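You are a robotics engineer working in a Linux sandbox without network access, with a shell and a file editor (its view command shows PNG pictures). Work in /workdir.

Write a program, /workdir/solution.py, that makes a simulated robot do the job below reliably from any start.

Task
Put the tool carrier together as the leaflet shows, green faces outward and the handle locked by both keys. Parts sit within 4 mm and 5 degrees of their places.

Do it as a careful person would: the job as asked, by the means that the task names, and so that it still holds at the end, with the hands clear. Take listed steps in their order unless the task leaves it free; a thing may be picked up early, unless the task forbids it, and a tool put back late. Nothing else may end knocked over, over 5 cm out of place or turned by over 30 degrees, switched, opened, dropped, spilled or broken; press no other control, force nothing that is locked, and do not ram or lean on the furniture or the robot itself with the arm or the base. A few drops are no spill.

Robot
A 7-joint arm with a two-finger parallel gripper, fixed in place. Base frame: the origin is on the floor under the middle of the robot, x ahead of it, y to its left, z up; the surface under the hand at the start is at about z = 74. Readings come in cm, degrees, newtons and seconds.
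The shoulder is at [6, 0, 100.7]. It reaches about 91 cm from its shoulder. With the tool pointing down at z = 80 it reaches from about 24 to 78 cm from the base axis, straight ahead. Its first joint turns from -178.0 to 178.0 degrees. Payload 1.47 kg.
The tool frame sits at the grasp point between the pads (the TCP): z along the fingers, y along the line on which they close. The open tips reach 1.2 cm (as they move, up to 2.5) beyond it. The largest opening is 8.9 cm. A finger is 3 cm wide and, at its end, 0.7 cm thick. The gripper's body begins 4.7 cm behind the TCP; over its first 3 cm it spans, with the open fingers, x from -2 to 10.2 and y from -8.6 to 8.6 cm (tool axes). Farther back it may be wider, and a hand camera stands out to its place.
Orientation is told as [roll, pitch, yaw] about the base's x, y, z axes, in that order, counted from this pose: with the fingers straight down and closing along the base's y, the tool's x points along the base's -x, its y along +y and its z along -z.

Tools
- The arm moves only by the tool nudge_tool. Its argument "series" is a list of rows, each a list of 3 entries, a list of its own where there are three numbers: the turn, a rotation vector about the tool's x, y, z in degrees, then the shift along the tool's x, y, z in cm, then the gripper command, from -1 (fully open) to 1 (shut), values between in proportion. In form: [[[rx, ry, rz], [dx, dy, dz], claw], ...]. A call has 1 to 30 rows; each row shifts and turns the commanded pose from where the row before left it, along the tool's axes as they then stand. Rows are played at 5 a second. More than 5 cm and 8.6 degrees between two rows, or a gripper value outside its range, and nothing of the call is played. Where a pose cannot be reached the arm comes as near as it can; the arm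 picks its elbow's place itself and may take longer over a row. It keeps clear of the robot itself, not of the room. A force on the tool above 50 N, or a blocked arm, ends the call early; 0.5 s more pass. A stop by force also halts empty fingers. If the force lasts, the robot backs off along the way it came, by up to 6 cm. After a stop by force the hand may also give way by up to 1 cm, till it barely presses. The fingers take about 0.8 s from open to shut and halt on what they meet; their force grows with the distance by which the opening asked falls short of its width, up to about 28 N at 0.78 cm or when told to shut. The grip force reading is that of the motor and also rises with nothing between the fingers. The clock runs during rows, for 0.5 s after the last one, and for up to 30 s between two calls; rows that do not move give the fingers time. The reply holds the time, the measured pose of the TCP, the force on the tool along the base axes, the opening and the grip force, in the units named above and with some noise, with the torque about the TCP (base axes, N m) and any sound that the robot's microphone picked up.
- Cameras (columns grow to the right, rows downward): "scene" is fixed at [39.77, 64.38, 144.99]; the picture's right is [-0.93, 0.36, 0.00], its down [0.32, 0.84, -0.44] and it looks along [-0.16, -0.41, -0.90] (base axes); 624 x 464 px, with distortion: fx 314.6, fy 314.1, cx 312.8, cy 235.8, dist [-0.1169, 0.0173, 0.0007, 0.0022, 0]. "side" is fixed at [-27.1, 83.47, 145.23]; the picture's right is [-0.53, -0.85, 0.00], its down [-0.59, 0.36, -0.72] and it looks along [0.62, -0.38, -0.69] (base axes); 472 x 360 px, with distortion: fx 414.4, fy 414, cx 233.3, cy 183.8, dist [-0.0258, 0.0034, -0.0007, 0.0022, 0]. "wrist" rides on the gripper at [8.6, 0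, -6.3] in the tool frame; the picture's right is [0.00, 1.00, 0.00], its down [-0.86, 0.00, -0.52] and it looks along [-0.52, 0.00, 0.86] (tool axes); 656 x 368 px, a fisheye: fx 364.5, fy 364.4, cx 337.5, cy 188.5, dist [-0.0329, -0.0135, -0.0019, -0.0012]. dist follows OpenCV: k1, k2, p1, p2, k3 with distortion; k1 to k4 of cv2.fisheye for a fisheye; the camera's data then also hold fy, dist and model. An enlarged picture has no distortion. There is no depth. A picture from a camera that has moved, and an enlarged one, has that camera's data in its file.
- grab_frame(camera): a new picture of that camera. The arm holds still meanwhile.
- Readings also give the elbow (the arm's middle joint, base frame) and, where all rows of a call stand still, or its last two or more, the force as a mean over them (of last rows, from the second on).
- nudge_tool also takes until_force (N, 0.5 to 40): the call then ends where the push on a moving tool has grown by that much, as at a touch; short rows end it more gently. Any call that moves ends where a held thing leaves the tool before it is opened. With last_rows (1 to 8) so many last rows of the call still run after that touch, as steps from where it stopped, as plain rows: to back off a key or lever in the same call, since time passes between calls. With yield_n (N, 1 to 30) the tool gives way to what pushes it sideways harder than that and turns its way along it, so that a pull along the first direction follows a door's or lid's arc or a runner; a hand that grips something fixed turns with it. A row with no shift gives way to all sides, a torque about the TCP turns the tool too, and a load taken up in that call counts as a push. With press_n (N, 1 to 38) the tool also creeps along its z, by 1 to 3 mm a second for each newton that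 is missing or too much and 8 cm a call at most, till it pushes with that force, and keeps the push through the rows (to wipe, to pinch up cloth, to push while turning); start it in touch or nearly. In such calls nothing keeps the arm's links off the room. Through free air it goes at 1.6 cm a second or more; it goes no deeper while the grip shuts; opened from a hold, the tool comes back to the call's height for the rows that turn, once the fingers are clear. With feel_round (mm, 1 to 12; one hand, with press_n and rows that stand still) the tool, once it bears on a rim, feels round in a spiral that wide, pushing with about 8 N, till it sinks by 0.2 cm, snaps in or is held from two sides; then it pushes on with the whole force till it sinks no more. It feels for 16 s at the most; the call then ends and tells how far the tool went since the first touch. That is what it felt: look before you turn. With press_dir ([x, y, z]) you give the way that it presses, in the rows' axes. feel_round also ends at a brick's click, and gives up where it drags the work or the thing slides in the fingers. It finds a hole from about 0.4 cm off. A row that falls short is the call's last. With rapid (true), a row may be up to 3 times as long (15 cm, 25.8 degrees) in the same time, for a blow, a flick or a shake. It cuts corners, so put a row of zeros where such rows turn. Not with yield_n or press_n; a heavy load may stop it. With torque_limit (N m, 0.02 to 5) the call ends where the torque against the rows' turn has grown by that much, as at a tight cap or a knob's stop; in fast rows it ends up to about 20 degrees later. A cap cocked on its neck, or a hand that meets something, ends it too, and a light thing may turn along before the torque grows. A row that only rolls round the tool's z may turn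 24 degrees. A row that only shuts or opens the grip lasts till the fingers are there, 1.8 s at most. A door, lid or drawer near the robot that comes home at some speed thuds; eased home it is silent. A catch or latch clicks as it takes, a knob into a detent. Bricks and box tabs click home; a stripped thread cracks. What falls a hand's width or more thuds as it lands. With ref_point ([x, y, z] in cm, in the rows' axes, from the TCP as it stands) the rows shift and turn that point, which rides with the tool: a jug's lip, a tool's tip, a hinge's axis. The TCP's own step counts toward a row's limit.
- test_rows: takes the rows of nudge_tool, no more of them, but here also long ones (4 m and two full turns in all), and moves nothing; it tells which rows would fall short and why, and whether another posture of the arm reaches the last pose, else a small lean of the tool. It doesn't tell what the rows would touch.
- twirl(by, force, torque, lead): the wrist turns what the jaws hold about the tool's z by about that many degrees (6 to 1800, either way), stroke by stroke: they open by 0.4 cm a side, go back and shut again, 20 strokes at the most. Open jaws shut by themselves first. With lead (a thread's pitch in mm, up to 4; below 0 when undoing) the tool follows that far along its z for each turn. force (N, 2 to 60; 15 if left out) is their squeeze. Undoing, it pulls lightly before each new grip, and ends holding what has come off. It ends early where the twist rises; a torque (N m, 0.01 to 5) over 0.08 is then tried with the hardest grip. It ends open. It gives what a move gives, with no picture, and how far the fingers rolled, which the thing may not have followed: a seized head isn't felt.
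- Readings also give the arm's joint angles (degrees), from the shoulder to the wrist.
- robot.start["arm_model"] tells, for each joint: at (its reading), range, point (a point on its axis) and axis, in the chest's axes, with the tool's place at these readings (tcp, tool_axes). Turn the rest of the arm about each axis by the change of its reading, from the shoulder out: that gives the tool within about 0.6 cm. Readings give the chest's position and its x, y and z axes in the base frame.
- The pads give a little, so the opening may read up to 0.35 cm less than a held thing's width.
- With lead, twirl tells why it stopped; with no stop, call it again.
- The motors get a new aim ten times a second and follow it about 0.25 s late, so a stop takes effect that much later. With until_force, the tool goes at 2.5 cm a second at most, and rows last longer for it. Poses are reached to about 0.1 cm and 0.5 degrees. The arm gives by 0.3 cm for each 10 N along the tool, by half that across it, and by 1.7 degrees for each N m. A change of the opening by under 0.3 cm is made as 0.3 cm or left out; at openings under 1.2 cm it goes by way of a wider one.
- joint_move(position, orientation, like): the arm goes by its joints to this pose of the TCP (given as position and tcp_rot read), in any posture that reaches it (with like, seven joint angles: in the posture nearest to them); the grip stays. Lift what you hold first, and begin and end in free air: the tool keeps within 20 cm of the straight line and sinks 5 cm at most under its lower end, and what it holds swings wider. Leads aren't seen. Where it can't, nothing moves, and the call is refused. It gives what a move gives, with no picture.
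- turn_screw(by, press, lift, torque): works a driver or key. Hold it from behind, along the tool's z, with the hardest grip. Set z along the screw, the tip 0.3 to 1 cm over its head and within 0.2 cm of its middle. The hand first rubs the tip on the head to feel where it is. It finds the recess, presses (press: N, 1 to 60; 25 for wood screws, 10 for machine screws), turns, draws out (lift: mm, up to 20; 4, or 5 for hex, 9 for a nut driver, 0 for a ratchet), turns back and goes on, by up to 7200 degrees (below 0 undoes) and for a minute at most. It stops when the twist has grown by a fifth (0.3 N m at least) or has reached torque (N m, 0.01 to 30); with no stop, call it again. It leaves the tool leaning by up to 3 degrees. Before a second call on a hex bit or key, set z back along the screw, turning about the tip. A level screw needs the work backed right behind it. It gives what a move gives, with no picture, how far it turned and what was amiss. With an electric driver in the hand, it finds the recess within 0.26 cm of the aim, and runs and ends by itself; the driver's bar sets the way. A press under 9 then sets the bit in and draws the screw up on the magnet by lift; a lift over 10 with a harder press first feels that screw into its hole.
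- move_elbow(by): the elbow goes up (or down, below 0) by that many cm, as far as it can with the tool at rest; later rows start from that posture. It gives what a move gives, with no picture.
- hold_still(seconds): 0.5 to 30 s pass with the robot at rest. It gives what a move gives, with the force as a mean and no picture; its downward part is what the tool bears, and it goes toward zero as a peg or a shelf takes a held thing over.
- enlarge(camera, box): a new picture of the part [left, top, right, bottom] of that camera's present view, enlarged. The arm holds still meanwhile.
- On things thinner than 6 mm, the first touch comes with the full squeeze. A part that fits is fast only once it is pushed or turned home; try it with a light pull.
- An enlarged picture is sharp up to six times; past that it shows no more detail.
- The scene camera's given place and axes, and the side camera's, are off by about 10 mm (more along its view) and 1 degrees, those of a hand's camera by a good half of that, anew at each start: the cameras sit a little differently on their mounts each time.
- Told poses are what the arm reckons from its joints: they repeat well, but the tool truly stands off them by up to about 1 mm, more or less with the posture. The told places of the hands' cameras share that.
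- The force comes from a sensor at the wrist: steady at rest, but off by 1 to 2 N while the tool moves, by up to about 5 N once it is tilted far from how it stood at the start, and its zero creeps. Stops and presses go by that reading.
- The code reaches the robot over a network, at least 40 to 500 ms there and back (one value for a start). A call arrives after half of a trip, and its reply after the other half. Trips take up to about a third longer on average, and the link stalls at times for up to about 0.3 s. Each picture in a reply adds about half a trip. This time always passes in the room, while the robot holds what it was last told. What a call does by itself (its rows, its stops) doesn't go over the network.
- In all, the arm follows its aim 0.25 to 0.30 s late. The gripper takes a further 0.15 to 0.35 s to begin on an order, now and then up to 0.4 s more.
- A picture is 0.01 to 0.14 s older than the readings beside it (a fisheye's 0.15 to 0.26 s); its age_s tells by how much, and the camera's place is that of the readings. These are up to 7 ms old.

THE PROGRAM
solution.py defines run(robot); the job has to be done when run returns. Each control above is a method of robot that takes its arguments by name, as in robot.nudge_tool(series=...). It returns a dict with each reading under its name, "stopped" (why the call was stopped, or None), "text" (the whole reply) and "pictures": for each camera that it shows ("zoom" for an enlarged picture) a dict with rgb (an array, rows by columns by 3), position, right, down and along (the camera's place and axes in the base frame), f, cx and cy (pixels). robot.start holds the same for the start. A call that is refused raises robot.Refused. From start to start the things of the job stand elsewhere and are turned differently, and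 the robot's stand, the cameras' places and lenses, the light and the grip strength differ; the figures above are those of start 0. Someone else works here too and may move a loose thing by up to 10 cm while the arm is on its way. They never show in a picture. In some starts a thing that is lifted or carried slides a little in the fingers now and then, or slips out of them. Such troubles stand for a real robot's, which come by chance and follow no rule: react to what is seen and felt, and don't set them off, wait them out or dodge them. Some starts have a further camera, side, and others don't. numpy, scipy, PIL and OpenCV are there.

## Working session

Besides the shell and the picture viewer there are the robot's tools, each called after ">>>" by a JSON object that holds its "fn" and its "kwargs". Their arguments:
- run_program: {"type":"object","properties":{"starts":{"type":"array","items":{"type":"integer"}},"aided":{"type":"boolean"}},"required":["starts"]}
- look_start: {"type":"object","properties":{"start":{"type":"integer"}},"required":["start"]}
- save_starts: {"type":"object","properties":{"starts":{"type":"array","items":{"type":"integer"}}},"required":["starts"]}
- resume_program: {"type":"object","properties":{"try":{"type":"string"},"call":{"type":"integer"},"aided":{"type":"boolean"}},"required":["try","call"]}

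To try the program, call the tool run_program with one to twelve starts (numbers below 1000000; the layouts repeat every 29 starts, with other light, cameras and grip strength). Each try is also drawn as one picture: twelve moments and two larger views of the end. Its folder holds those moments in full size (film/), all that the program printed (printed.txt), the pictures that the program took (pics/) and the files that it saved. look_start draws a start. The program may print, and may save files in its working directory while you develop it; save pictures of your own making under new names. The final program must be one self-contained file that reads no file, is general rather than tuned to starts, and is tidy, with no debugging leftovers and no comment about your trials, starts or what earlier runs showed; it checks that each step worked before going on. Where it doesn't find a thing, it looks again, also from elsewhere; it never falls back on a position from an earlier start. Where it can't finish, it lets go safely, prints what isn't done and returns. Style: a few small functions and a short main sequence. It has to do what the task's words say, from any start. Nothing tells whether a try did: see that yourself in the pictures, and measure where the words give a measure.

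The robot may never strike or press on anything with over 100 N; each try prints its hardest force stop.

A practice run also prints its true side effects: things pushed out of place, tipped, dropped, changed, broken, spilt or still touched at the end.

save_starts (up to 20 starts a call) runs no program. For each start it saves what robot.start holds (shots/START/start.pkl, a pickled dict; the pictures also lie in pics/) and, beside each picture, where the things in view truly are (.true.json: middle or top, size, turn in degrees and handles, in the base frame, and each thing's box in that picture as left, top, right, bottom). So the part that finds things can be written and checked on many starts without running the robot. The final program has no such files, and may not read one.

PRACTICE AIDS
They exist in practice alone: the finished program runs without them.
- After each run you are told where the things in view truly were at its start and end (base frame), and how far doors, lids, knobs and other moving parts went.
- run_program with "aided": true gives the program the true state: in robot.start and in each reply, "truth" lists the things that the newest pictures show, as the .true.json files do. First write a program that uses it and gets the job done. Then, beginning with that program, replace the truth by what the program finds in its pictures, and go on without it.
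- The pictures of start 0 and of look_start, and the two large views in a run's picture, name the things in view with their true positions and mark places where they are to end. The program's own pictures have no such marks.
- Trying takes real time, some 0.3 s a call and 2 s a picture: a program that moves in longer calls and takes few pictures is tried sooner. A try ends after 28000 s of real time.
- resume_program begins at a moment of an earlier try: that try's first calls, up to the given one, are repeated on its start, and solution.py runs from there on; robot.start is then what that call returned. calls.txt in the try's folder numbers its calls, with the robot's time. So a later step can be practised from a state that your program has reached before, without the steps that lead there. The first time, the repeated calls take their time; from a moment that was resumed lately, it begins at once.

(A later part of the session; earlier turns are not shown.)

```bash
cd /workdir; cat src/40_see.py | sed -n 1,300p
```

```text
# ---------------------------------------------------------------- seeing

ON_TABLE = np.array([1, 1, 0.02, 0.05, 0.05, 5.0])
HALF_VIEW = 29.0
CELL = 0.4
GRID = np.stack(np.meshgrid(np.arange(288) * CELL - 20, np.arange(400) * CELL - 60, indexing="ij"), -1)
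LEVELS = np.arange(0, 11, CELL)
ORIGIN = np.r_[GRID[0, 0], TABLE]

# What is not of the kit: the first views, with the parts left out, and the cells that have been seen bare.
Backdrop = namedtuple("Backdrop", "views bare")


def ramp(x, low, high):
    return np.clip((x - low) / (high - low), 0, 1)


def sample(image, pixels):
    """The image's values at the pixels; 0 outside of it."""
    flat = pixels.reshape(-1, 2).astype(np.float32)
    grid = np.resize(flat, (len(flat) // 1024 + 1, 1024, 2))
    values = cv2.remap(image, grid, None, cv2.INTER_LINEAR).reshape(-1, *image.shape[2:])
    return values[:len(flat)].reshape(*pixels.shape[:-1], *image.shape[2:])


class View:
    """A wrist picture with the camera's pose."""

    def __init__(self, picture, opening, mount):
        self.rgb, self.focus = picture["rgb"], picture["f"]
        self.centre = np.array([picture["cx"], picture["cy"]])
        axes = Rotation.from_matrix(np.stack([picture[k] for k in ("right", "down", "along")], 1))
        self.told = shift(*picture["position"]) @ turn(*axes.as_rotvec(degrees=True))
        self.tool = self.told @ inv(CAMERA)
        self.opening = opening
        rays = (np.indices(self.rgb.shape[:2])[::-1].transpose(1, 2, 0) - self.centre) / self.focus
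        self.framed = abs(unit(rays)[..., 1] * np.arctan(norm(rays, axis=2))) < np.radians(HALF_VIEW)
        self.smooth = cv2.GaussianBlur(np.sqrt(self.rgb.astype(np.float32)), (0, 0), 0.7)
        self.set_mount(mount)
        self.colours = (255 * self.colour_maps()).astype(np.uint8)

    def set_mount(self, mount):
        self.pose = self.told @ mount
        self.clear = self.framed.astype(np.float32)
        self.blank(gripper(round(self.opening, 1)).pieces[:8], self.tool, 0.1)

    def blank(self, pieces, pose, margin):
        """Leaves out what these convex pieces cover."""
        for piece in pieces:
            grown = piece + margin * np.sign(piece - piece.mean(0))
            outline = np.clip(self.pixels(apply(pose, grown)), -5000, 5000).astype(np.int32)
            cv2.fillConvexPoly(self.clear, cv2.convexHull(outline), 0)

    def colours_at(self, pixels):
        return sample(self.colours, pixels) / np.float32(255)

    def pixels(self, points):
        seen = apply(inv(self.pose), points)
        return seen[..., :2] / np.maximum(seen[..., 2:], 0.1) * self.focus + self.centre

    def colour_maps(self):
        """How much each pixel looks like wood, green paint, red wood, or any colour but grey."""
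        r, g, b = np.log(self.smooth.transpose(2, 0, 1) ** 2 + 4)
        red, yellow = r - g, g - b
        grey = (np.hypot(red, yellow) < 0.25) & (self.clear > 0)
        if grey.mean() > 0.05:
            red, yellow = red - np.median(red[grey]), yellow - np.median(yellow[grey])
        tint = ramp(np.hypot(red, yellow), 0.15, 0.33)
        hue = np.degrees(np.arctan2(yellow, red))
        wood = ramp(hue, 42, 52) * ramp(hue, 115, 100)
        green = ramp(hue % 360, 100, 115) * ramp(hue % 360, 230, 200)
        return np.dstack([wood, green, ramp(hue, 58, 48) * ramp(hue, 10, 25), np.ones_like(hue)]) * tint[..., None]

    def unhidden(self, points, parts):
        """Which points lie in the picture, behind neither a finger nor a part."""
        pixels = self.pixels(points)
        shown = (sample(self.clear, pixels) > 0.99) & (abs(pixels - 327.5).max(1) < 322)
        for part in parts:
            outline = self.pixels(apply(part.pose, part.shape.corners))
            near = shown & (pixels > outline.min(0)).all(1) & (pixels < outline.max(0)).all(1)
            if near.any():
                back = inv(part.pose)
                shown[near] = ~part.shape.hides(apply(back, points[near]), apply(back, self.pose[:3, 3]))
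        return shown


class Trace:
    """The edges that a part should show in a view, and the contrast found across them."""

    def __init__(self, part, view, others, reach):
        index = np.arange(0, len(part.shape.edges), int(np.clip(norm(part.middle() - view.pose[:3, 3]) / 9, 1, 4)))
        rows = part.shape.edges[index]
        sight = unit(apply(inv(part.pose), view.pose[:3, 3]) - rows[:, 0])
        facing = np.einsum("nkj,nj->nk", rows[:, 2:], sight)
        rim = facing.prod(1) < 0
        flatness = abs((rows[:, 2] * rows[:, 3]).sum(1))
        keep = (facing.max(1) > 0) & (rim | (flatness < 0.75)) & (norm(np.cross(rows[:, 1], sight), axis=1) > 0.25)
        keep[keep] = view.unhidden(apply(part.pose, rows[keep, 0]), [part] + [p for p in others if p is not part])
        rows, sight, self.rim, sharp = rows[keep], sight[keep], rim[keep], flatness[keep] < 0.5
        self.index, self.count = index[keep], len(rows)
        if not self.count:
            return
        out = unit(np.cross(rows[:, 1], sight))
        out *= np.sign((out * (rows[:, 2] + rows[:, 3])).sum(1, keepdims=True) + 1e-9)
        cut = abs(np.einsum("nkj,nj->nk", rows[:, 2:], out)).min(1) * part.shape.bevel * self.rim * sharp
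        points = rows[:, 0] - cut[:, None] * out
        self.pixels = view.pixels(apply(part.pose, points))
        way = unit(view.pixels(apply(part.pose, points + 0.01 * rows[:, 1])) - self.pixels)
        self.across = across = way[:, ::-1] * [1, -1]
        self.part, self.view, self.points = part, view, apply(part.pose, points)
        seen = apply(inv(view.pose), self.points)
        self.scale = view.focus / seen[:, 2]
        pull = np.c_[across, -(across * seen[:, :2]).sum(1) / seen[:, 2]] * self.scale[:, None]
        self.pull = pull @ view.pose[:3, :3].T
        self.reach = np.maximum(reach * self.scale, 2.5)
        self.offsets = np.arange(-np.ceil(self.reach.max()) - 2, np.ceil(self.reach.max()) + 2.1)
        strip = self.pixels[:, None] + across[:, None] * self.offsets[:, None]
        slope = np.gradient(sum(sample(view.smooth, strip + k * way[:, None]) for k in (-2, 0, 2)) / 3, axis=1)
        self.contrast = norm(slope - 0.55 * slope.mean(2, keepdims=True), axis=2)
        self.contrast *= abs(strip - 327.5).max(2) < 324

    def slopes(self, frame):
        """How many pixels each edge point moves as the part shifts and turns in this frame."""
        pull = self.pull @ frame[:3, :3]
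        return np.c_[pull, np.radians(np.cross(apply(inv(frame), self.points), pull))]

    def support(self, frame, moves):
        """For each small move of the part, how much contrast its edges would lie on."""
        wide = ndimage.maximum_filter1d(self.contrast, 1 + 2 * int(np.median(self.reach) / 12 + 0.5), axis=1)
        index = np.clip(np.rint(self.slopes(frame) @ moves.T - self.offsets[0]), 0, len(self.offsets) - 1).astype(int)
        return (0.5 + 0.5 * self.rim) @ np.take_along_axis(ramp(wide, 0.05, 0.4), index, 1)

    def nearest(self):
        """Distance in pixels to the likeliest edge in the picture, and its weight."""
        before, here, after = self.contrast[:, :-2], self.contrast[:, 1:-1], self.contrast[:, 2:]
        far = abs(self.offsets[1:-1]) / self.reach[:, None]
        score = np.minimum(here, 0.8) * np.exp(-1.4 * far ** 2) * ((here >= before) & (here > after) & (far <= 1))
        best = np.arange(self.count), score.argmax(1)
        bend = np.minimum(before[best] - 2 * here[best] + after[best], -1e-6)
        offset = self.offsets[1:-1][best[1]] + np.clip(0.5 * (before[best] - after[best]) / bend, -0.5, 0.5)
        return offset, ramp(here[best], 0.06, 0.3) * (score[best] > 0) * (0.4 + 0.6 * self.rim)

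    def hits(self):
        """How well each point lies on an edge in the picture."""
        offset, weight = self.nearest()
        return weight * (abs(offset) < 0.8 + 0.05 * self.scale)


def traces(part, views, others, reach):
    return [t for t in (Trace(part, view, others, reach) for view in views) if t.count > 5]


def displace(parts, frame, move):
    for part in parts:
        part.pose = frame @ twist(move) @ inv(frame) @ part.pose


def snap(parts, frame, spans, views, others):
    """Moves parts together to the best of a grid of poses; spans gives the range of each freedom of the frame."""
    moves = np.array(list(product(*[np.linspace(-s, s, 17) if s else [0] for s in spans])))
    reach = max(spans[:3]) + np.radians(max(spans[3:])) * parts[0].shape.size.max() / 2
    support = sum(t.support(frame, moves) for part in parts for t in traces(part, views, others, reach))
    displace(parts, frame, moves[np.argmax(support - 1e-6 * norm(moves, axis=1))])


def weights(trace, offset, weight):
    noise = 0.4 + 0.025 * trace.scale
    return weight / (1 + (offset / np.maximum(trace.reach / 4, noise)) ** 2) / noise ** 2 / 10


def settle(groups, views, others, reaches=(0.3, 0.18, 0.12)):
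    """Fits poses to the edges nearby. A group holds parts that move as one, a frame, and the slack in that frame."""
    slack = np.concatenate([group[2] for group in groups])
    moved = np.zeros(len(slack))
    for reach in reaches:
        found = [(np.hstack([t.slopes(frame) * (part in parts) for parts, frame, _ in groups]), t, *t.nearest())
                 for part in {p for group in groups for p in group[0]} for t in traces(part, views, others, reach)]
        move = np.zeros(len(slack))
        for _ in range(4):
            stiffness, force = np.diag(slack ** -2.0), -moved / slack ** 2
            for slopes, trace, offset, weight in found:
                weighted = slopes.T * weights(trace, offset - slopes @ move, weight)
                stiffness, force = stiffness + weighted @ slopes, force + weighted @ offset
            move = np.linalg.solve(stiffness, force)
        moved += move
        for (parts, frame, _), v in zip(groups, move.reshape(-1, 6)):
            displace(parts, frame, v)


def evidence(parts, views, others):
    """For each edge point in view: where it lies across its edge, how well it is borne out, and how much it counts."""
    return {(k, t.view, i): row for k, part in enumerate(parts) for t in traces(part, views, others, 0.2)
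            for i, *row in zip(t.index, t.pixels, t.across, t.hits(), 0.4 + 0.6 * t.rim)}


def refit(parts, frame, slack, spans, views, others, drift=0.0, margin=15):
    """Fits parts that move as one. A farther pose, sought about the drift, must beat the near one by so many edge points."""
    moved = [part.at(shift(z=drift) @ part.pose) for part in parts]
    scene = [part for part in others if part not in parts] + moved
    for share in (1, 0.3):
        snap(moved, frame, np.multiply(spans, share), views, scene)
    settle([(moved, frame, np.maximum(slack, np.divide(spans, 3)))], views, scene, (0.18, 0.12, 0.12))
    settle([(parts, frame, slack)], views, others)
    here, there = evidence(parts, views, others), evidence(moved, views, scene)
    alike = {p for p in here.keys() & there.keys() if abs((here[p][0] - there[p][0]) @ here[p][1]) < 2}
    (near, a), (far, b) = (np.sum([rows[p][2:] for p in rows.keys() - alike] + [[4, 8]], 0) for rows in (here, there))
    note("   refit", parts[0].name, near, a, far, b, untwist(inv(frame) @ moved[0].pose @ inv(parts[0].pose) @ frame), "TAKEN" * int((far / b - near / a) * min(a, b) > margin))
    if (far / b - near / a) * min(a, b) > margin:
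        for part, copy in zip(parts, moved):
            part.pose = copy.pose


def edge_share(part, views, others):
    """From 0 to 1: how well the pictures show the part's edges."""
    edges = traces(part, views, others, 0.2)
    return sum(t.hits().sum() for t in edges) / (30 + sum((0.4 + 0.6 * t.rim).sum() for t in edges))


def likeness(part, views, others):
    """The same for its edges and, where there is no glare, its colours."""
    points, normals = apply(part.pose, part.shape.skin[:, 0]), part.shape.skin[:, 1] @ part.pose[:3, :3].T
    right, total = 0, 0.5
    for view in views:
        shown = view.unhidden(points, [part] + [p for p in others if p is not part])
        pixels = view.pixels(points[shown])
        colours = view.colours_at(pixels)[np.arange(shown.sum()), part.shape.skin_colours[shown]]
        squarely = (normals[shown] * unit(view.pose[:3, 3] - points[shown])).sum(1) ** 2
        right += squarely @ np.maximum(colours, 0.7 * (sample(view.smooth, pixels).max(1) > 14.5))
        total += squarely.sum()
    return edge_share(part, views, others) * min(1.0, 1.8 * right / total)


@lru_cache(24)
def top_map(views, height):
    """Seen from above at this height: where all views show which colour, their lines, and how many see it."""
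    points = np.dstack([GRID, np.full(GRID.shape[:2], TABLE + height)]).astype(np.float32)
    colours, lines, count = np.zeros((*GRID.shape[:2], 4), np.float32), 0, 0
    least = np.full((2, *GRID.shape[:2]), 2, np.float32)
    for view in views:
        pixels = view.pixels(points)
        shown = sample(view.clear, pixels) > 0.99
        here = view.colours_at(pixels) * shown[..., None]
        along_x, along_y = np.gradient(sample(view.smooth, pixels), axis=(0, 1))
        doubled = -((along_x + 1j * along_y) ** 2).sum(2)
        lines = lines + shown * doubled / (abs(doubled) + 0.5)
        colours, count = colours + here, count + shown
        tint = np.where(shown, here[..., ANY], 2)
        least = np.minimum(least, [tint, np.maximum(least[0], tint)])
    filled = np.where(count > 2, 0.6 * least[0] + 0.4 * least[1], np.where(count > 0, least[0], 0.5))
    colours *= filled[..., None] / np.maximum(colours[..., ANY:], 0.5)
    return colours, (lines / np.maximum(count, 2)).astype(np.complex64), count


def stencils(shape, views):
    """Pairs of a map from above and of weighted points that should lie on it where the shape is."""
    steps = np.arange(-36, 37) * CELL
    for height in (0.7, 5.5, 10.5):
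        points = np.stack(np.meshgrid(steps, steps, [height], indexing="ij"), -1).reshape(-1, 3)
        cut = np.any([shape.distances(points + [0, 0, z]).min(1) < 0 for z in (0, 1)], 0)
        if cut.sum() > 20:
            ring = abs(ndimage.distance_transform_edt(~cut.reshape(len(steps), -1)).ravel() * CELL - 1.1) < 0.5
            colours = top_map(views, height)[0]
            tinted = np.minimum(colours[..., sorted(set(shape.colours))].sum(2), colours[..., ANY])
            yield tinted, points, 0.2 * (cut / cut.sum() - ring / ring.sum())
    points, ways = shape.edges[::4, 0], shape.edges[::4, 1]
    heights = np.round(points[:, 2] / 0.35) * 0.35
    weights = (abs(ways[:, 2]) < 0.15) * np.where(heights > 0.1, 1, 0.5)
    for height in sorted(set(heights), key=lambda h: -weights[heights == h].sum())[:4]:
        yield (top_map(views, height)[1], points,
               weights * (heights == height) / weights.sum() * (ways[:, 0] - 1j * ways[:, 1]) ** 2)


def likely_poses(shape, views, allowed):
    """The poses on the table at which the shape matches the maps from above, the best first."""
    yaws = np.arange(0, 360 if shape in LOPSIDED else 180, 3)
    size = GRID.shape[:2]
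    sheets = [(fft.fft2(image.astype(np.complex64)), points[weights != 0], weights[weights != 0])
              for image, points, weights in stencils(shape, views)]
    scores = []
    for yaw in yaws:
        total = 0
        for spectrum, points, weights in sheets:
            kernel = np.zeros(size, np.complex64)
            phase = np.exp(-2j * np.radians(yaw)) if np.iscomplexobj(weights) else 1
            np.add.at(kernel, tuple(np.rint(-apply(turn(z=yaw), points)[:, :2] / CELL).astype(int).T), weights * phase)
            total = total + spectrum * fft.fft2(kernel)
        scores.append(fft.ifft2(total).real * allowed)
    scores = np.array(scores)
    peaks = np.argwhere((scores == ndimage.maximum_filter(scores, 5, mode="wrap")) & (scores > 0.4 * scores.max()))
    peaks = sorted(peaks, key=lambda p: -scores[tuple(p)])[:200]
    return [shift(*GRID[i, j], TABLE) @ turn(z=yaws[k]) for k, i, j in peaks]


def facing_views(part, views, count=5):
    """The views that show most of the part, from nearby and in their middle."""
    points = part.cloud()[::10]
    return sorted(views, key=lambda v: norm(v.pixels(part.middle()) - v.centre) / v.focus - 2 * v.unhidden(points, []).mean()
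                  + norm(v.pose[:3, 3] - part.middle()) / 80)[:count]
```

```bash
cd /workdir; cat src/40_see.py | sed -n 300,600p
```

```text
def detect(shape, count, views, known, allowed):
    """Up to count parts of this shape that the views show standing on the table, apart from the known parts."""
    rated, sure = [], []
    for pose in likely_poses(shape, views, allowed) if count else []:
        part = Part(NAMES[shape], shape, pose)
        if len(sure) == count or len(rated) > 10 * count or any(overlap(part, other, 0.15) for other in known + sure):
            continue
        near = facing_views(part, views)
        snap([part], pose, [0.8, 0.8, 0, 0, 0, 50 / shape.size.max()], near, known + sure)
        settle([([part], pose, ON_TABLE)], near, known + sure)
        rated.append((likeness(part, near, known + sure), part))
        if rated[-1][0] > 0.72 and not any(overlap(part, other) for other in known + sure):
            sure.append(part)
    note("detect", NAMES[shape], [round(r[0], 2) for r in rated])
    found = []
    for score, part in sorted(rated, key=lambda row: -row[0]):
        if score > 0.62 and len(found) < count and not any(overlap(part, other) for other in known + found):
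            found.append(part)
    return found


def voxels(points):
    index = np.clip(np.rint((points - ORIGIN) / CELL), 0, np.r_[GRID.shape[:2], len(LEVELS)] - 1).astype(int)
    return index[..., 0], index[..., 1], index[..., 2]


def unexplained(views, known, odds):
    """Maps from above, level upon level, of the colours and lines that the known parts do not account for, weighted by odds."""
    for view in views:
        for trace in (t for part in known for t in traces(part, [view], known, 0.1)):
            for pixel in np.rint(trace.pixels).astype(int):
                cv2.circle(view.clear, pixel, 4, 0, -1)
    colours, lines = np.zeros((*odds.shape, len(LEVELS), 4), np.float32), np.zeros((*odds.shape, len(LEVELS)), np.complex64)
    for k, height in enumerate(LEVELS):
        here = top_map.__wrapped__(views, height)
        colours[:, :, k], lines[:, :, k] = here[0] * odds[..., None], here[1] * odds
    for view in views:
        view.set_mount(inv(view.told) @ view.pose)
    for part in known:
        corners = voxels(apply(part.pose, part.shape.corners))
        box = np.array(list(product(*[range(min(index), max(index) + 1) for index in corners])))
        inside = tuple(box[part.shape.distances(apply(inv(part.pose), box * CELL + ORIGIN)).min(1) < -0.1].T)
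        colours[inside], lines[inside] = -3, 0
    return colours, lines


def fitness(shape, poses, colours, lines):
    """For many poses at once: how well the edges lie on the lines and the skin on its colour, above the table."""
    turns, places = poses[:, :3, :3].astype(np.float32), poses[:, None, :3, 3]
    edges, few = shape.edges[::len(shape.edges) // 90], slice(None, None, len(shape.skin) // 30 + 1)
    points, ways, skin = (v @ turns.transpose(0, 2, 1) for v in (edges[:, 0], edges[:, 1], shape.skin[few, 0]))
    in_view = np.clip(0.5 + np.maximum(turns[:, 2] @ edges[:, 2].T, turns[:, 2] @ edges[:, 3].T), 0, 1)
    doubled = (ways[..., 0] - 1j * ways[..., 1]) ** 2 * in_view
    on_lines = (lines[voxels(points + places)] * doubled).real.sum(1) / (abs(doubled).sum(1) + 10)
    in_colour = colours[(*voxels(skin + places), shape.skin_colours[few])].mean(1)
    return on_lines + 0.2 * in_colour - 0.3 * np.maximum(TABLE - 0.2 - (points + places)[..., 2].min(1), 0)


def stacked(turns, places):
    poses = np.tile(np.eye(4), (len(turns), 1, 1))
    poses[:, :3, :3], poses[:, :3, 3] = turns, places
    return poses


def best_few(shape, poses, scores, count, each):
    """The numbers of the best poses, but only so many from each patch of the table."""
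    order = np.argsort(-scores)
    patches = np.floor((poses[order, :2] @ np.r_[shape.middle, 1]) / 3) @ [1, 1000]
    by_patch = np.argsort(patches, kind="stable")
    ranks = np.arange(len(order)) - np.searchsorted(patches[by_patch], patches[by_patch])
    return order[np.sort(by_patch[ranks < each])[:count]]


def tumbled_poses(shape, colours, lines, rng, count=150000):
    """Likely poses at any tilt: an edge is laid on a line at random, and the better poses are varied step by step."""
    near_colour = ndimage.maximum_filter(colours[..., sorted(set(shape.colours))].sum(3), 3).clip(0)
    odds = (abs(lines) ** 3 * near_colour).ravel().astype(float) + 1e-12
    seeds, edges = rng.choice(len(odds), count, p=odds / odds.sum()), rng.choice(shape.edges, count)
    yaws = np.angle(lines.ravel()[seeds], True) / 2 + 180 * rng.integers(2, size=count)
    turns = Rotation.from_euler("xyz", np.c_[rng.uniform(0, 360, count), rng.normal(0, 18, count), yaws], True).as_matrix()
    turns = turns @ np.stack([edges[:, 1], edges[:, 2], np.cross(edges[:, 1], edges[:, 2])], 1)
    places = np.transpose(np.unravel_index(seeds, lines.shape)) * CELL + ORIGIN - np.einsum("nij,nj->ni", turns, edges[:, 0])
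    poses = stacked(turns, places)
    scores = np.concatenate([fitness(shape, batch, colours, lines) for batch in np.array_split(poses, 30)])
    steps = np.r_[0.3 + shape.size / 15, 70 / (shape.size.sum() - shape.size)]
    for keep, size in zip(np.geomspace(3000, 500, 14).astype(int), np.geomspace(1, 0.2, 14)):
        best = best_few(shape, poses, scores, keep, keep // 25)
        poses, scores = poses[best], scores[best]
        for moves in rng.normal(0, size, (12, len(best), 6)) * rng.integers(2, size=(12, len(best), 6)) * steps:
            moved = stacked(Rotation.from_rotvec(moves[:, 3:], True).as_matrix(), moves[:, :3] + shape.middle)
            varied = poses @ moved @ shift(*-shape.middle)
            rated = fitness(shape, varied, colours, lines)
            poses[rated > scores], scores = varied[rated > scores], np.maximum(rated, scores)
    return poses[best_few(shape, poses, scores, 70, 5)]


def laid_level(part):
    """The part in the nearest of the ways in which it can lie on the table or stand in the stand."""
    rests = [resting(part.shape, T) for T in LYING + [turn(x=-95.8)] * (part.shape is END)] + [shift(z=0.5)]
    options = [part.at(shift(z=TABLE) @ turn(z=heading(part.pose[:, 0])) @ rest) for rest in rests]
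    for level in options:
        level.pose[:2, 3] += (part.middle() - level.middle())[:2]
    return min(options, key=lambda level: norm(level.cloud() - part.cloud(), axis=1).max())


def in_backdrop(part, views, backdrop):
    """Whether the edges taken for a part were there already while the kit stood complete elsewhere."""
    return edge_share(part, facing_views(part, backdrop.views), []) > 0.7 * edge_share(part, facing_views(part, views), [])


def polished(part, views, known, backdrop):
    """A row of likeness and part, after fitting its pose with all freedom; if it then lies about level, it is laid level."""
    near = facing_views(part, views)
    settle([([part], shift(*part.middle()), np.array([1, 1, 1, 8, 8, 8.0]))], near, known, (0.5, 0.3, 0.18, 0.12))
    if part.shape in (SLAT, BAR) and part.pose[2, 2] < 0:
        part.pose = part.pose @ shift(z=part.shape.size[2]) @ turn(x=180)
    level = laid_level(part)
    if norm(level.cloud() - part.cloud(), axis=1).max() < 0.4:
        settle([([level], shift(*level.middle()), ON_TABLE)], near, known)
        part = level
    possible = part.cloud()[:, 2].min() > TABLE - 0.3 and not any(overlap(part, other) for other in known)
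    score = likeness(part, near, known) * possible * (0.7 + 0.3 * backdrop.bare[voxels(part.cloud())[:2]].mean())
    return 0 if score > 0.45 and in_backdrop(part, views, backdrop) else score, part


def hunt(shape, guesses, views, known, backdrop):
    """The row of likeness and part that comes of the best guess, or of turning it round in its place."""
    rated = sorted((polished(Part(NAMES[shape], shape, pose), views, known, backdrop) for pose in guesses), key=lambda row: -row[0])
    turns = np.r_[180 * np.eye(3), 12 * np.eye(3), -12 * np.eye(3), [[90, 0, 0], [-90, 0, 0]]]
    turns = [shift(*shape.middle) @ turn(*v) @ shift(*-shape.middle) for v in turns]
    rated += [polished(part.at(part.pose @ T), views, known, backdrop) for _, part in rated[:3] for T in turns]
    return max(rated, key=lambda row: row[0])


def overlap(a, b, share=0.03):
    inside = b.shape.distances(apply(inv(b.pose), a.cloud())).min(1) < -0.12
    return inside.mean() > share or norm(a.middle() - b.middle()) < 1.5


def matched_rays(views):
    """Pairs of views, and of directions in their cameras, that show the same spot."""
    sift, spots, pairs = cv2.SIFT_create(1500, contrastThreshold=0.02), [], []
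    for view in views:
        mask = cv2.erode(view.clear.astype(np.uint8), np.ones((41, 41), np.uint8))
        points, marks = sift.detectAndCompute(cv2.cvtColor(view.rgb, cv2.COLOR_RGB2GRAY), mask)
        pixels = np.reshape([p.pt for p in points], (-1, 2)) - 0.25
        spots.append((unit(np.c_[(pixels - view.centre) / view.focus, np.ones(len(pixels))]), marks))
    for (i, (a, marks_a)), (j, (b, marks_b)) in combinations(enumerate(spots), 2):
        if len(a) > 2 and len(b) > 2 and 5 < norm(views[i].pose[:3, 3] - views[j].pose[:3, 3]) < 55:
            pairs += [(i, j, a[m.queryIdx], b[m.trainIdx]) for m, second in cv2.BFMatcher().knnMatch(marks_a, marks_b, 2)
                      if m.distance < 0.7 * second.distance]
    return [np.array(column) for column in zip(*pairs)]


def triangulate(views, mount, i, j, a, b):
    """The spots where matched rays meet, and by what angle they miss each other."""
    poses = np.array([view.told @ mount for view in views])
    a, b = np.einsum("nij,nj->ni", poses[i, :3, :3], a), np.einsum("nij,nj->ni", poses[j, :3, :3], b)
    base, normal = poses[j, :3, 3] - poses[i, :3, 3], np.cross(a, b)
    depth = (np.cross(base, b) * normal).sum(1) / (normal ** 2).sum(1)
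    miss = (base * normal).sum(1) / np.hypot(norm(np.cross(base, a), axis=1), norm(np.cross(base, b), axis=1))
    return poses[i, :3, 3] + depth[:, None] * a, np.degrees(miss)


def mount_from_spots(views):
    """How the camera sits on the hand, from spots seen twice; also those spots."""
    rays, mount = matched_rays(views), np.zeros(6)
    for scale in (1.0, 0.3, 0.08):
        def misses(v):
            return np.r_[triangulate(views, twist(v), *rays)[1], 0.05 * v]
        mount = least_squares(misses, mount, loss="cauchy", f_scale=scale).x
    spots, miss = triangulate(views, twist(mount), *rays)
    return twist(mount), spots[abs(miss) < 0.12]


def mount_from_edges(views, parts, mount):
    """Refines the camera's seat together with the poses of the parts on the table."""
    for reach in (0.3, 0.2, 0.15, 0.12):
        size = 6 + 6 * len(parts)
        stiffness, force = np.diag(np.r_[[4.0] * 6, np.tile(ON_TABLE ** -2.0 * [1, 1, 100, 100, 100, 1], len(parts))]), np.zeros(size)
        for k, part in enumerate(parts):
            index = np.r_[:6, 6 + 6 * k:12 + 6 * k]
            for trace in traces(part, views, parts, reach):
                offset, weight = trace.nearest()
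                slopes = np.c_[-trace.slopes(trace.view.pose), trace.slopes(shift(*part.middle()))]
                weighted = slopes.T * weights(trace, offset, weight)
                stiffness[np.ix_(index, index)] += weighted @ slopes
                force[index] += weighted @ offset
        moves = np.linalg.solve(stiffness, force).reshape(-1, 6)
        mount = mount @ twist(moves[0])
        for view in views:
            view.set_mount(mount)
        for part, move in zip(parts, moves[1:]):
            displace([part], shift(*part.middle()), move)
    return mount


def surroundings(views, parts, spots):
    """Points on the things that are not of the kit, and how far each cell lies inside the bare table."""
    seen, tinted = 0, 0
    for view in views:
        for part in parts:
            view.blank(part.shape.pieces, part.pose, 0.4)
        pixels = view.pixels(np.dstack([GRID, np.full(GRID.shape[:2], TABLE)]))
        shown = sample(view.clear, pixels) > 0.99
        seen, tinted = seen + shown, tinted + shown * view.colours_at(pixels)[..., ANY]
    top_map.cache_clear()
    colours, _, count = top_map.__wrapped__(views, 1.4)
    low = ndimage.binary_opening((colours[..., ANY] > 0.6) & (count > 1), np.ones((2, 2)))
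    low = GRID[low & ~ndimage.binary_erosion(low, iterations=2) & (norm(GRID - SHOULDER[:2], axis=2) < 85)]
    low = thinned(np.c_[low, np.full(len(low), TABLE + 2.0)], 0.8)
    for side in parts:
        # Light from the sides tints the table next to them.
        low = low[(SIDE.distances(apply(inv(side.pose), low)).min(1) > 4.5) | (side.shape is not SIDE)]
    spots = thinned(spots[(spots[:, 2] > TABLE + 3) & (spots[:, 2] < TABLE + 32)], 0.7)
    spots = spots[cKDTree(clouds(parts)).query(spots)[0] > 2]
    spots = spots[cKDTree(spots).query(spots, 3)[0][:, 2] < 6]
    spread = np.array([(x, y, z) for x, y in ((2, 0), (-2, 0), (0, 2), (0, -2)) for z in range(2, -30, -2)])
    tall = (spots[:, None] + spread).reshape(-1, 3)
    tall = thinned(tall[tall[:, 2] > TABLE], 2.0)
    bare = (tinted < 0.4 * seen) & (distance_map(tall) > 4) | (distance_map(clouds(parts)) < 1.5)
    bare = ndimage.binary_closing(bare, np.ones((3, 3)))
    return np.vstack([low, tall]), ndimage.distance_transform_edt(bare & (norm(GRID - SHOULDER[:2], axis=2) > 24)) * CELL


def thinned(points, spacing):
    return points[np.unique(np.floor(points / spacing), axis=0, return_index=True)[1]]


def confirmed(part, views, others, least=0.6):
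    """Fits a part's pose on its level, and tells whether the views show it there."""
    near = facing_views(part, views)
    settle([([part], shift(*part.middle()), ON_TABLE)], near, others)
    note("  confirm", part.name, likeness(part, near, others))
    return likeness(part, near, others) > least


def stand_contents(parts):
    return [Part(NAMES[shape], shape, stand.pose @ seat) for stand in parts if stand.shape is STAND for shape, seat in IN_STAND]


def missing(parts):
    return [shape for shape, count in KIT.items() for _ in range(count - sum(part.shape is shape for part in parts))]


def find_standing(views, parts):
    """Adds to the known parts those of the kit that stand on the table or in the stand."""
    least = 0.6 if parts else 0.35
    radius = norm(GRID - SHOULDER[:2], axis=2)
    allowed = (top_map(views, 0.7)[2] > 1) & (radius > 24) & (radius < 88)
    for shape in dict.fromkeys(missing(parts)):
        if shape is STAND:
            for model in (FULL_STAND, STAND):
                parts += [Part("stand", STAND, p.pose) for p in detect(model, missing(parts).count(STAND), views, parts, allowed)]
            seats = stand_contents(parts)
            parts += [p for p in seats if p.shape in missing(parts) and confirmed(p, views, parts + seats, least)]
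        elif shape is not KEY:
            parts += detect(shape, missing(parts).count(shape), views, parts, allowed)


def askew_in_stand(parts):
    """Ways in which dividers and keys may have fallen back into the stand."""
    ways = {KEY: [shift(z=1.2) @ turn(x, y) @ shift(z=-1.2) for x, y in product((-12, 0, 12), repeat=2)],
            DIVIDER: [SAME] + [shift(x * side, 0, 0.75) @ turn(y=-9 * side) for side in (-1, 1) for x in (0.6, 1.3, 2)]}
    return [part.at(part.pose @ way) for part in stand_contents(parts) for way in ways[part.shape]]


def find_fallen(views, parts, lost, backdrop):
    """Adds the parts that are still missing, however they lie, the plainest first; most likely they are near the lost ones."""
    rng = np.random.default_rng(int(views[0].rgb.sum()))
    odds = np.where(backdrop.bare, 1, 0.4) * (0.5 + 0.5 * ramp(distance_map(clouds(lost, SHOULDER[None])), 35, 12))
    while shapes := [shape for shape in dict.fromkeys(missing(parts)) if shape is not STAND]:
        maps, guesses = unexplained(views, parts, odds), lost + askew_in_stand(parts)
        rated = [hunt(shape, [*tumbled_poses(shape, *maps, rng), *(p.pose for p in guesses if p.shape is shape)], views, parts, backdrop)
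                 for shape in shapes]
        note("hunt", [(part.name, round(score, 2)) for score, part in rated])
        top, count = max(score for score, _ in rated), len(parts)
        for score, part in sorted(rated, key=lambda row: -row[0]):
            if score >= max(0.55, min(top, 0.72)) and not any(overlap(part, other) for other in parts[count:]):
                parts.append(part)
        if len(parts) == count:
            return


def turned_right(part, views, others, backdrop):
    """A part that seems to stand may be upside down, or on its side."""
    return hunt(part.shape, [part.pose], views, others, backdrop)[1] if part.shape in (SIDE, DIVIDER, HOLDER, BAR) else part
```

```bash
cd /workdir; cat src/hooks_dev.py src/build.sh src/15_note.py dev/ed.py dev/ld.py dev/t_state.py dev/lg.sh dev/calls.py; ls; ls tries | tail -20 2>/dev/null
```

```text
import pickle, time, traceback, os
SHAPES = dict(END=END, SLAT=SLAT, SIDE=SIDE, DIVIDER=DIVIDER, HOLDER=HOLDER, BAR=BAR, KEY=KEY, STAND=STAND)
class Enough(Exception): pass
class Counted:
    def __init__(s, robot): s.r, s.calls, s.pics, s.start, s.log, s.Refused, s.truth = robot, 0, 0, robot.start, [], robot.Refused, []
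    def __getattr__(s, k):
        def f(**a):
            rep = getattr(s.r, k)(**a); s.calls += 1
            s.log.append((k, a, {x: y for x, y in rep.items() if x != 'pictures'}))
            if rep.get('truth'): s.truth = rep['truth']
            if rep.get('stopped'): note('   STOP', s.calls, rep['stopped'][:90])
            if 'sound' in rep['text'] or 'hear' in rep['text']: note('   SOUND', s.calls, rep['text'][-200:])
            return rep
        return f
def dump(bench):
    ix = lambda p: None if p is None else bench.parts.index(p)
    return dict(mount=bench.mount, parts=[(p.name, [k for k, v in SHAPES.items() if v is p.shape][0], p.pose) for p in bench.parts],
                built=[ix(p) for p in bench.built], site=bench.site, held=ix(bench.held), in_hand=bench.in_hand, grip=bench.grip and tuple(bench.grip),
                lost=[(p.name, [k for k, v in SHAPES.items() if v is p.shape][0], p.pose) for p in bench.lost], taken_from=bench.taken_from, as_taken=bench.as_taken, width=bench.arm.width, calls=bench.arm.robot.calls, tool=bench.arm.pose)
def load(bench, d):
    bench.parts = [Part(n, SHAPES[k], T) for n, k, T in d['parts']]
    bench.built = [bench.parts[k] for k in d['built']]
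    bench.held = None if d['held'] is None else bench.parts[d['held']]
    for k in ('mount', 'site', 'in_hand', 'clutter', 'bare', 'grip', 'taken_from', 'as_taken'): setattr(bench, k, d.get(k))
    bench.grip = Grip(*bench.grip) if isinstance(bench.grip, tuple) else None
    bench.lost = [Part(n, SHAPES[k], T) for n, k, T in d.get('lost', [])]; bench.backdrop = Backdrop((), d.get('ever_bare', d.get('bare', np.zeros(1)) > 0))
    bench.arm.width = d['width']; bench.arm.robot.calls = d['calls'] - 1
N, LAST = [0, 0, 0, 0], []
def pack(v): return dict(jpg=cv2.imencode('.jpg', v.rgb, [1, 97, cv2.IMWRITE_JPEG_SAMPLING_FACTOR, 0x111111])[1], f=v.focus, c=v.centre, told=v.told, opening=v.opening)
def keep_view(bench, v): LAST[:] = LAST[-1:] + [(v, dump(bench))]
def keep_tour(bench, views):
    N[1] += 1; note('tour', N[1], 'call', bench.arm.robot.calls)
    pickle.dump(dict(dump(bench), views=[pack(v) for v in views]), open('tour%d.pkl' % N[1], 'wb'))
def keep_close(bench, views):
    pickle.dump(dict(views=[pack(v) for v in views], lost=[(p.name, p.pose) for p in bench.lost], ever_bare=bench.backdrop.bare), open('close%d.pkl' % N[1], 'wb'))
def note_stock(bench):
    tr = bench.arm.robot.truth; pickle.dump(tr, open('truth%d.pkl' % N[1], 'wb'))
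    note('mount', untwist(bench.mount), len(bench.parts), 'missing', [NAMES[s] for s in missing(bench.parts)])
    for p in bench.loose():
        ts = [t for t in tr if p.name.split()[-1] in t['name'].split()[-1]]
        tilt = np.degrees(np.arccos(np.clip(p.pose[2, 2], -1, 1)))
        t = min(ts, key=lambda t: norm(p.middle() - t['centre'])) if ts else dict(centre=p.middle(), tilt=tilt)
        e = norm(p.middle() - t['centre'])
        if p.shape is not STAND and (e > 0.3 or tilt > 2 or t['tilt'] > 2): note('  STOCK', p.name, p.middle(), p.pose[2, :3], 'err', e, 'tilt', tilt, t['tilt'])
    flush()
def flush(): open('log.txt', 'w').write('\n'.join(LOG) + '\n')
def snapshot(bench, what):
    v, pre = LAST[-1]; N[0] += 1
    LOG[-1] += ' #%d' % N[0]
    truth = bench.arm.robot.truth
    if what == 'measure' and truth:
        h = bench.held; t = min(truth, key=lambda t: norm(h.middle() - t['centre']))
        c = h.cloud(); R = turn(z=heading(bench.arm.pose[:, 1]) - 90)[:3, :3]
        note('   truth', t['name'], (t['centre'] - h.middle()) @ R, 'tilt', t['tilt'], 'z', np.array(t['foot_top_z']) - [c[:, 2].min(), c[:, 2].max()])
    flush()
    pickle.dump(dict(dump(bench), what=what, pre=pre, truth=truth, other=pack(LAST[0][0]) if what == 'inspect' else None, **pack(v)), open('snap%03d.pkl' % N[0], 'wb'))
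def note_inspect(bench, views, before):
    for k, (p, b) in enumerate(zip(bench.built, before)):
        place = carrier_frame(bench) @ STEPS[k][1]
        off = min((untwist(inv(place) @ p.pose @ f) for f in (SAME, REVERSED)), key=lambda v: abs(v[5]))
        note('  inspect' if k == len(before) - 1 else '   also', p.name, likeness(p, views, bench.parts), 'moved', untwist(inv(b) @ p.pose), 'off', off)
def save(bench, tag=None):
    tag = tag or len(bench.built)
    if not os.path.exists('state%s.pkl' % tag): pickle.dump(dict(dump(bench), clutter=bench.clutter, bare=bench.bare, ever_bare=bench.backdrop.bare), open('state%s.pkl' % tag, 'wb'))
    note('== state', tag, 'call', bench.arm.robot.calls, 'time', bench.arm.reply['time'], 'cpu', round(time.process_time()))
    if tag == UNTIL: raise Enough()
def troubled(bench, trouble):
    N[2] += 1; note('TROUBLE', len(bench.built), str(trouble)[:80]); save(bench, 'T%d' % N[2]); flush()
    if N[2] >= MAX_TROUBLES: raise Enough()
real_travel, DROPPED = Bench.travel, []
def dropping_travel(bench, goal, width=None):
    part, arm = bench.held, bench.arm
    if part and part.name in DROPS and part.name not in DROPPED and upright(bench.taken_from):
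        DROPPED.append(part.name)
        poses = [p for leg in route(arm.pose, goal, arm.opening, bench.points(), part) for p in leg + [leg[-1]] * 2]
        k = np.random.default_rng().integers(0, max(1, min(14, int(DROP_SHARE * len(poses)) - 3)))
        poses = [arm.aim] + poses[:k + 4]
        steps = [untwist(inv(a) @ b) for a, b in zip(poses, poses[1:])]
        claw = 1 - 2 * (bench.grip.thickness + 0.4) / FULL_OPEN
        arm.read(arm.robot.nudge_tool(series=[[v[3:].tolist(), v[:3].tolist(), 1.0 if i < k else float(claw)] for i, v in enumerate(steps)]))
        arm.aim = arm.pose; arm.jaws(bench.grip.thickness + 1); arm.go(shift(z=3) @ arm.pose); arm.jaws(0)
        note('DEVDROP', part.name, k, arm.pose[:3, 3]); bench.moved()
    real_travel(bench, goal, width)
Bench.travel = dropping_travel
def unpack(p, mount):
    T = p['told']
    return View(dict(rgb=cv2.imdecode(p['jpg'], 1), f=p['f'], cx=p['c'][0], cy=p['c'][1], position=T[:3, 3], right=T[:3, 0], down=T[:3, 1], along=T[:3, 2]), p['opening'], mount)
def first_views(f):
    import glob
    start = os.path.dirname(f).split('_')[-1]
    for g in sorted(glob.glob('/workdir/runs/*_%s/state0.pkl' % start), reverse=True):
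        if 'resume' not in open(g.replace('state0.pkl', 'log.txt')).read()[:3000]: break
    d, s = pickle.load(open(g.replace('state0', 'tour1'), 'rb')), pickle.load(open(g, 'rb'))
    views = tuple(unpack(v, s['mount']) for v in d['views'])
    for v in views:
        for n, k, T in s['parts']: v.blank(SHAPES[k].pieces, T, 0.4)
    return views
real_stock, real_run = take_stock, run
def take_stock(bench, stagger):
    global RESUME
    stagger += bool(RESUME) or N[3] > 0; N[3] += bool(RESUME)
    if RESUME:
        import glob
        f = min(glob.glob('/workdir/runs/%s/state%s.pkl' % RESUME), key=lambda f: sum(gap(pickle.load(open(f, 'rb'))['tool'], bench.arm.pose)))
        note('resume', f); load(bench, pickle.load(open(f, 'rb'))); RESUME = None
        bench.backdrop = bench.backdrop._replace(views=first_views(f))
        if 'stateT' not in f: return
        free_hand(bench)
    real_stock(bench, stagger)
def run(robot):
    robot = Counted(robot)
    try: real_run(robot)
    except Enough: pass
    except Exception:
        note(traceback.format_exc()[-900:]); print(LOG[-1][-150:])
    flush(); pickle.dump(robot.log, open('calls.pkl', 'wb'))
#!/bin/bash
# build.sh [resume-tuple] [until] [max troubles]
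cd /workdir/src; (cat [0-9]*.py; echo "RESUME = ${1:-None}"; echo "UNTIL = ${2:-13}"; echo "MAX_TROUBLES = ${3:-5}"; echo "DROPS = ${4:-()}"; echo "DROP_SHARE = ${5:-0.7}"; cat hooks_dev.py) > /workdir/solution.py; python3 -m py_compile /workdir/solution.py
LOG = []


def note(*a):
    LOG.append(" ".join(np.array2string(x, precision=2, suppress_small=True) if isinstance(x, np.ndarray) else
                        "%.2f" % x if isinstance(x, (float, np.floating)) else str(x) for x in a).replace("np.float64", ""))


def edit(p, *pairs):
    p='/workdir/src/'+p; s=open(p).read()
    for a,b in pairs:
        assert s.count(a)>=1, (p,a)
        s=s.replace(a,b)
    open(p,'w').write(s)
def between(p,a,b,new):
    p='/workdir/src/'+p; s=open(p).read(); i=s.index(a); j=s.index(b,i) if b else len(s); open(p,'w').write(s[:i]+new+s[j:])
import sys,pickle; sys.path.insert(0,'/workdir')
from solution import *
import solution as S
class Dummy: pass
def bench_from(path):
    d=pickle.load(open(path,'rb'))
    b=Bench.__new__(Bench); b.arm=Dummy(); b.arm.robot=Dummy(); S.load(b,d); b.arm.pose=d['tool']; b.arm.opening=d['width']
    if b.clutter is None: b.clutter=np.zeros((0,3))
    return b,d
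def unpack(p,mount):
    T=p['told']; rgb=cv2.imdecode(p['jpg'],1)
    return View(dict(rgb=rgb,f=p['f'],cx=p['c'][0],cy=p['c'][1],position=T[:3,3],right=T[:3,0],down=T[:3,1],along=T[:3,2]),p['opening'],mount)
np.set_printoptions(precision=2,suppress=True,linewidth=150)
# plan offline for all tumbled parts in a saved state: t_state.py run state
from ld import *
import time
for a in sys.argv[1:]:
    run,k=a.split(',')
    b,d=bench_from(f'/workdir/runs/{run}/state{k}.pkl')
    for p in b.lost: b.parts.append(p)
    b.lost=[]
    for p in b.movable():
        if p.pose[2,2]>0.999: continue
        t0=time.time(); place,g=parking(b,p)
        out='park to %s %s lean %.0f,%.0f w %.1f/%.1f take %s put %s'%(place[:3,3],upward(place),lean_of(p.pose,g.pose),lean_of(place,g.pose),g.thickness,g.opening,polar(p.pose@g.pose),polar(place@g.pose)) if g else 'BLOCKED'
        print(a,p.name,p.middle(),p.pose[2,:3],S.LOG[-1],out,'%.0fs'%(time.time()-t0),flush=True)
        t0=time.time(); tool,way=choose_push(p,[q for q in b.movable() if q is not p],b.fixed(),b.bare)
        print('    push',tool is not None and (tool[:3,3],way,polar(tool)),'%.0fs'%(time.time()-t0))
#!/bin/bash
# lg.sh run from to [extra exclude]
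sed -n "/$2/,/$3/p" /workdir/runs/$1/log.txt | grep -v "   go\|STOP.*changed by\|   also\|refit end\|confirm\|detect\|elbow${4:+\\|$4}" | sed 's/  */ /g; s/\[ /[/g; s/-0\. /0 /g; s/ 0\. / 0 /g;s/\([^0-9]\)0\./\1./g' | cut -c1-150
from common import *
log=pickle.load(open('../runs/%s/calls.pkl'%sys.argv[1],'rb')); a0,a1=map(int,sys.argv[2:4])
for i,(k,a,r) in enumerate(log):
    if a0<=i+1<=a1 and k!='enlarge': print(i+1,k[:5],len(a.get('series',[])),r['position'],np.round(r['tcp_rot']).astype(int),r['opening'],r['ft_force'],np.round(r['joint angles']).astype(int),(r['stopped'] or '')[:40])
__pycache__
dev
pics
runs
shots
solution.py
src
start0
tmpls: cannot access 'tries': No such file or directory
```

```bash
cd /workdir; cat src/hooks_elbow.py; ls runs | tail -40 | tr '\n' ' '; grep -l "move_elbow" -r runs/*/calls.txt 2>/dev/null | head; grep -h "elbow" runs/048_*/log.txt | head -40
```

```text
def run(robot):
    arm=Arm(robot); f=open('log.txt','w'); last={}
    def show(tag,r): 
        arm.read(r); arm.aim=arm.pose; last.update(r)
        print(tag,r['time'],np.round(polar(arm.pose)).astype(int),np.round(r['joint angles']).astype(int),np.round(r['elbow']),r['text'].split('chest axes')[-1][55:300].strip(),file=f)
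    def go(*v):
        arm.play(sweep(arm.pose,unpolar(v))); show('go',robot.hold_still(seconds=0.5))
    def up(): show('  up',robot.move_elbow(by=30))
    def jm():
        b,_,_,roll=polar(arm.pose)[:4]
        try: show('  jm',robot.joint_move(position=last['position'],orientation=last['tcp_rot'],like=[b,20,0,90,0,70,-roll]))
        except robot.Refused as e: print('  refused',e,file=f)
    go(-20,48,112,0,0,0); up(); go(80,48,112,0,0,0); jm()
    go(-20,40,112,0,0,0); up(); go(80,40,105,0,0,0); jm()
    go(0,53,100,40,25,-31); up(); go(70,53,100,40,25,-31); jm()
    go(0,65,100,40,0,0); up(); go(70,60,100,-100,0,0); jm()
    go(-10,35,100,0,0,0); go(30,65,100,0,0,0); up();  go(90,35,100,0,0,0); go(60,65,100,0,0,0); jm()
    f.close()
036_start14 037_start14 038_start14 039_start15 039_start16 039_start17 039_start19 039_start20 039_start21 040_start21 040_start22 040_start24 040_start25 040_start26 040_start27 041_start21 042_start21 043_start12 043_start16 043_start22 043_start26 043_start3 043_start7 044_start1 044_start13 044_start5 044_start9 045_start18 045_start20 045_start5 045_start9 046_start5 047_start24 047_start25 047_start26 047_start27 048_start10 048_start18 048_start20 048_start6 runs/016_start0/calls.txt
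   elbow [-65.2, 11.2, 17.1, 92.1, -5.4, 46.5, 3.7]
   elbow [-10.9, -2.8, 8.5, 95.0, -13.6, 87.4, 88.2]
   elbow [51.4, -2.9, 15.7, 94.9, -13.1, 87.1, 87.7]
   elbow [63.0, 11.8, 22.4, 91.8, -6.9, 46.7, 4.2]
   elbow [-13.0, 11.8, -27.0, 92.2, 8.2, 46.3, -5.0]
   elbow [-37.0, 11.7, -22.4, 91.8, 6.8, 46.5, -4.1]
   elbow [47.6, -2.5, 12.8, 94.5, -13.5, 87.5, 87.8]
   elbow [-48.9, 11.3, 17.7, 91.8, -5.4, 46.9, 3.5]
   elbow [22.5, -3.1, 7.2, 95.5, -13.8, 86.8, 88.3]
   elbow [65.7, 5.5, 8.8, 85.4, 13.2, 88.6, -87.9]
   elbow [-22.1, 5.7, 6.6, 85.0, 13.3, 88.7, -88.1]
   elbow [-18.2, -13.5, 7.0, 132.4, 30.2, 43.9, -62.8]
   elbow [63.9, 11.6, 17.9, 92.0, -5.2, 46.3, 3.1]
   elbow [-38.0, 10.4, -2.0, 92.9, 0.1, 45.4, 0.3]
   elbow [57.4, -2.6, 0.4, 94.6, -14.0, 87.5, 88.2]
   elbow [-23.6, 5.4, 0.6, 85.4, 13.8, 88.6, -88.2]
   elbow [103.5, 11.1, -21.7, 93.1, 6.6, 45.4, -4.3]
   elbow [44.0, 11.6, 22.4, 91.8, -6.4, 46.7, 3.7]
   elbow [-68.1, 11.1, 13.6, 92.0, -4.3, 46.4, 2.8]
   elbow [25.8, -3.0, 1.0, 95.2, -13.8, 87.1, 88.4]
   elbow [-3.2, 4.5, -1.7, 106.1, -0.6, 74.4, -4.8]
   elbow [7.3, 5.2, -10.9, 103.9, -5.3, 62.8, 36.0]
elbow: [7.69, 2.09, 130.3]
   elbow [89.3, 11.1, -1.5, 91.6, 0.7, 46.8, -0.5]
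   elbow [22.7, 11.1, -16.5, 92.2, 5.3, 46.1, -3.4]
   elbow [-12.6, 11.6, -21.8, 92.1, 6.7, 46.3, -4.1]
   elbow [-30.0, 11.7, -24.7, 91.9, 7.7, 46.7, -4.8]
   elbow [53.0, -2.3, 12.5, 94.4, -13.6, 87.5, 88.1]
   elbow [-17.8, -13.3, 6.4, 132.4, 30.5, 44.0, -63.0]
   elbow [-29.9, 11.4, 22.4, 92.4, -7.0, 46.1, 4.5]
   elbow [30.2, -2.8, 2.6, 95.0, -13.8, 87.2, 88.2]
   elbow [16.3, 11.0, -14.8, 92.3, 4.4, 45.9, -2.8]
   elbow [-38.4, 10.8, 1.6, 92.2, -0.7, 46.0, 0.8]
   elbow [44.7, -3.2, 15.4, 95.3, -12.8, 86.6, 87.8]
   elbow [6.7, 11.2, -22.0, 92.6, 6.6, 45.9, -3.9]
   elbow [-10.1, 11.8, -25.8, 92.0, 8.1, 46.6, -4.9]
   elbow [-51.4, 10.8, -1.8, 92.1, 0.3, 46.0, -0.1]
   elbow [15.7, -2.9, 13.6, 94.9, -13.3, 87.3, 87.7]
   elbow [52.8, -2.5, 11.6, 94.7, -13.5, 87.3, 88.0]
   elbow [-3.9, 11.2, -17.9, 92.2, 5.4, 46.3, -3.2]
```

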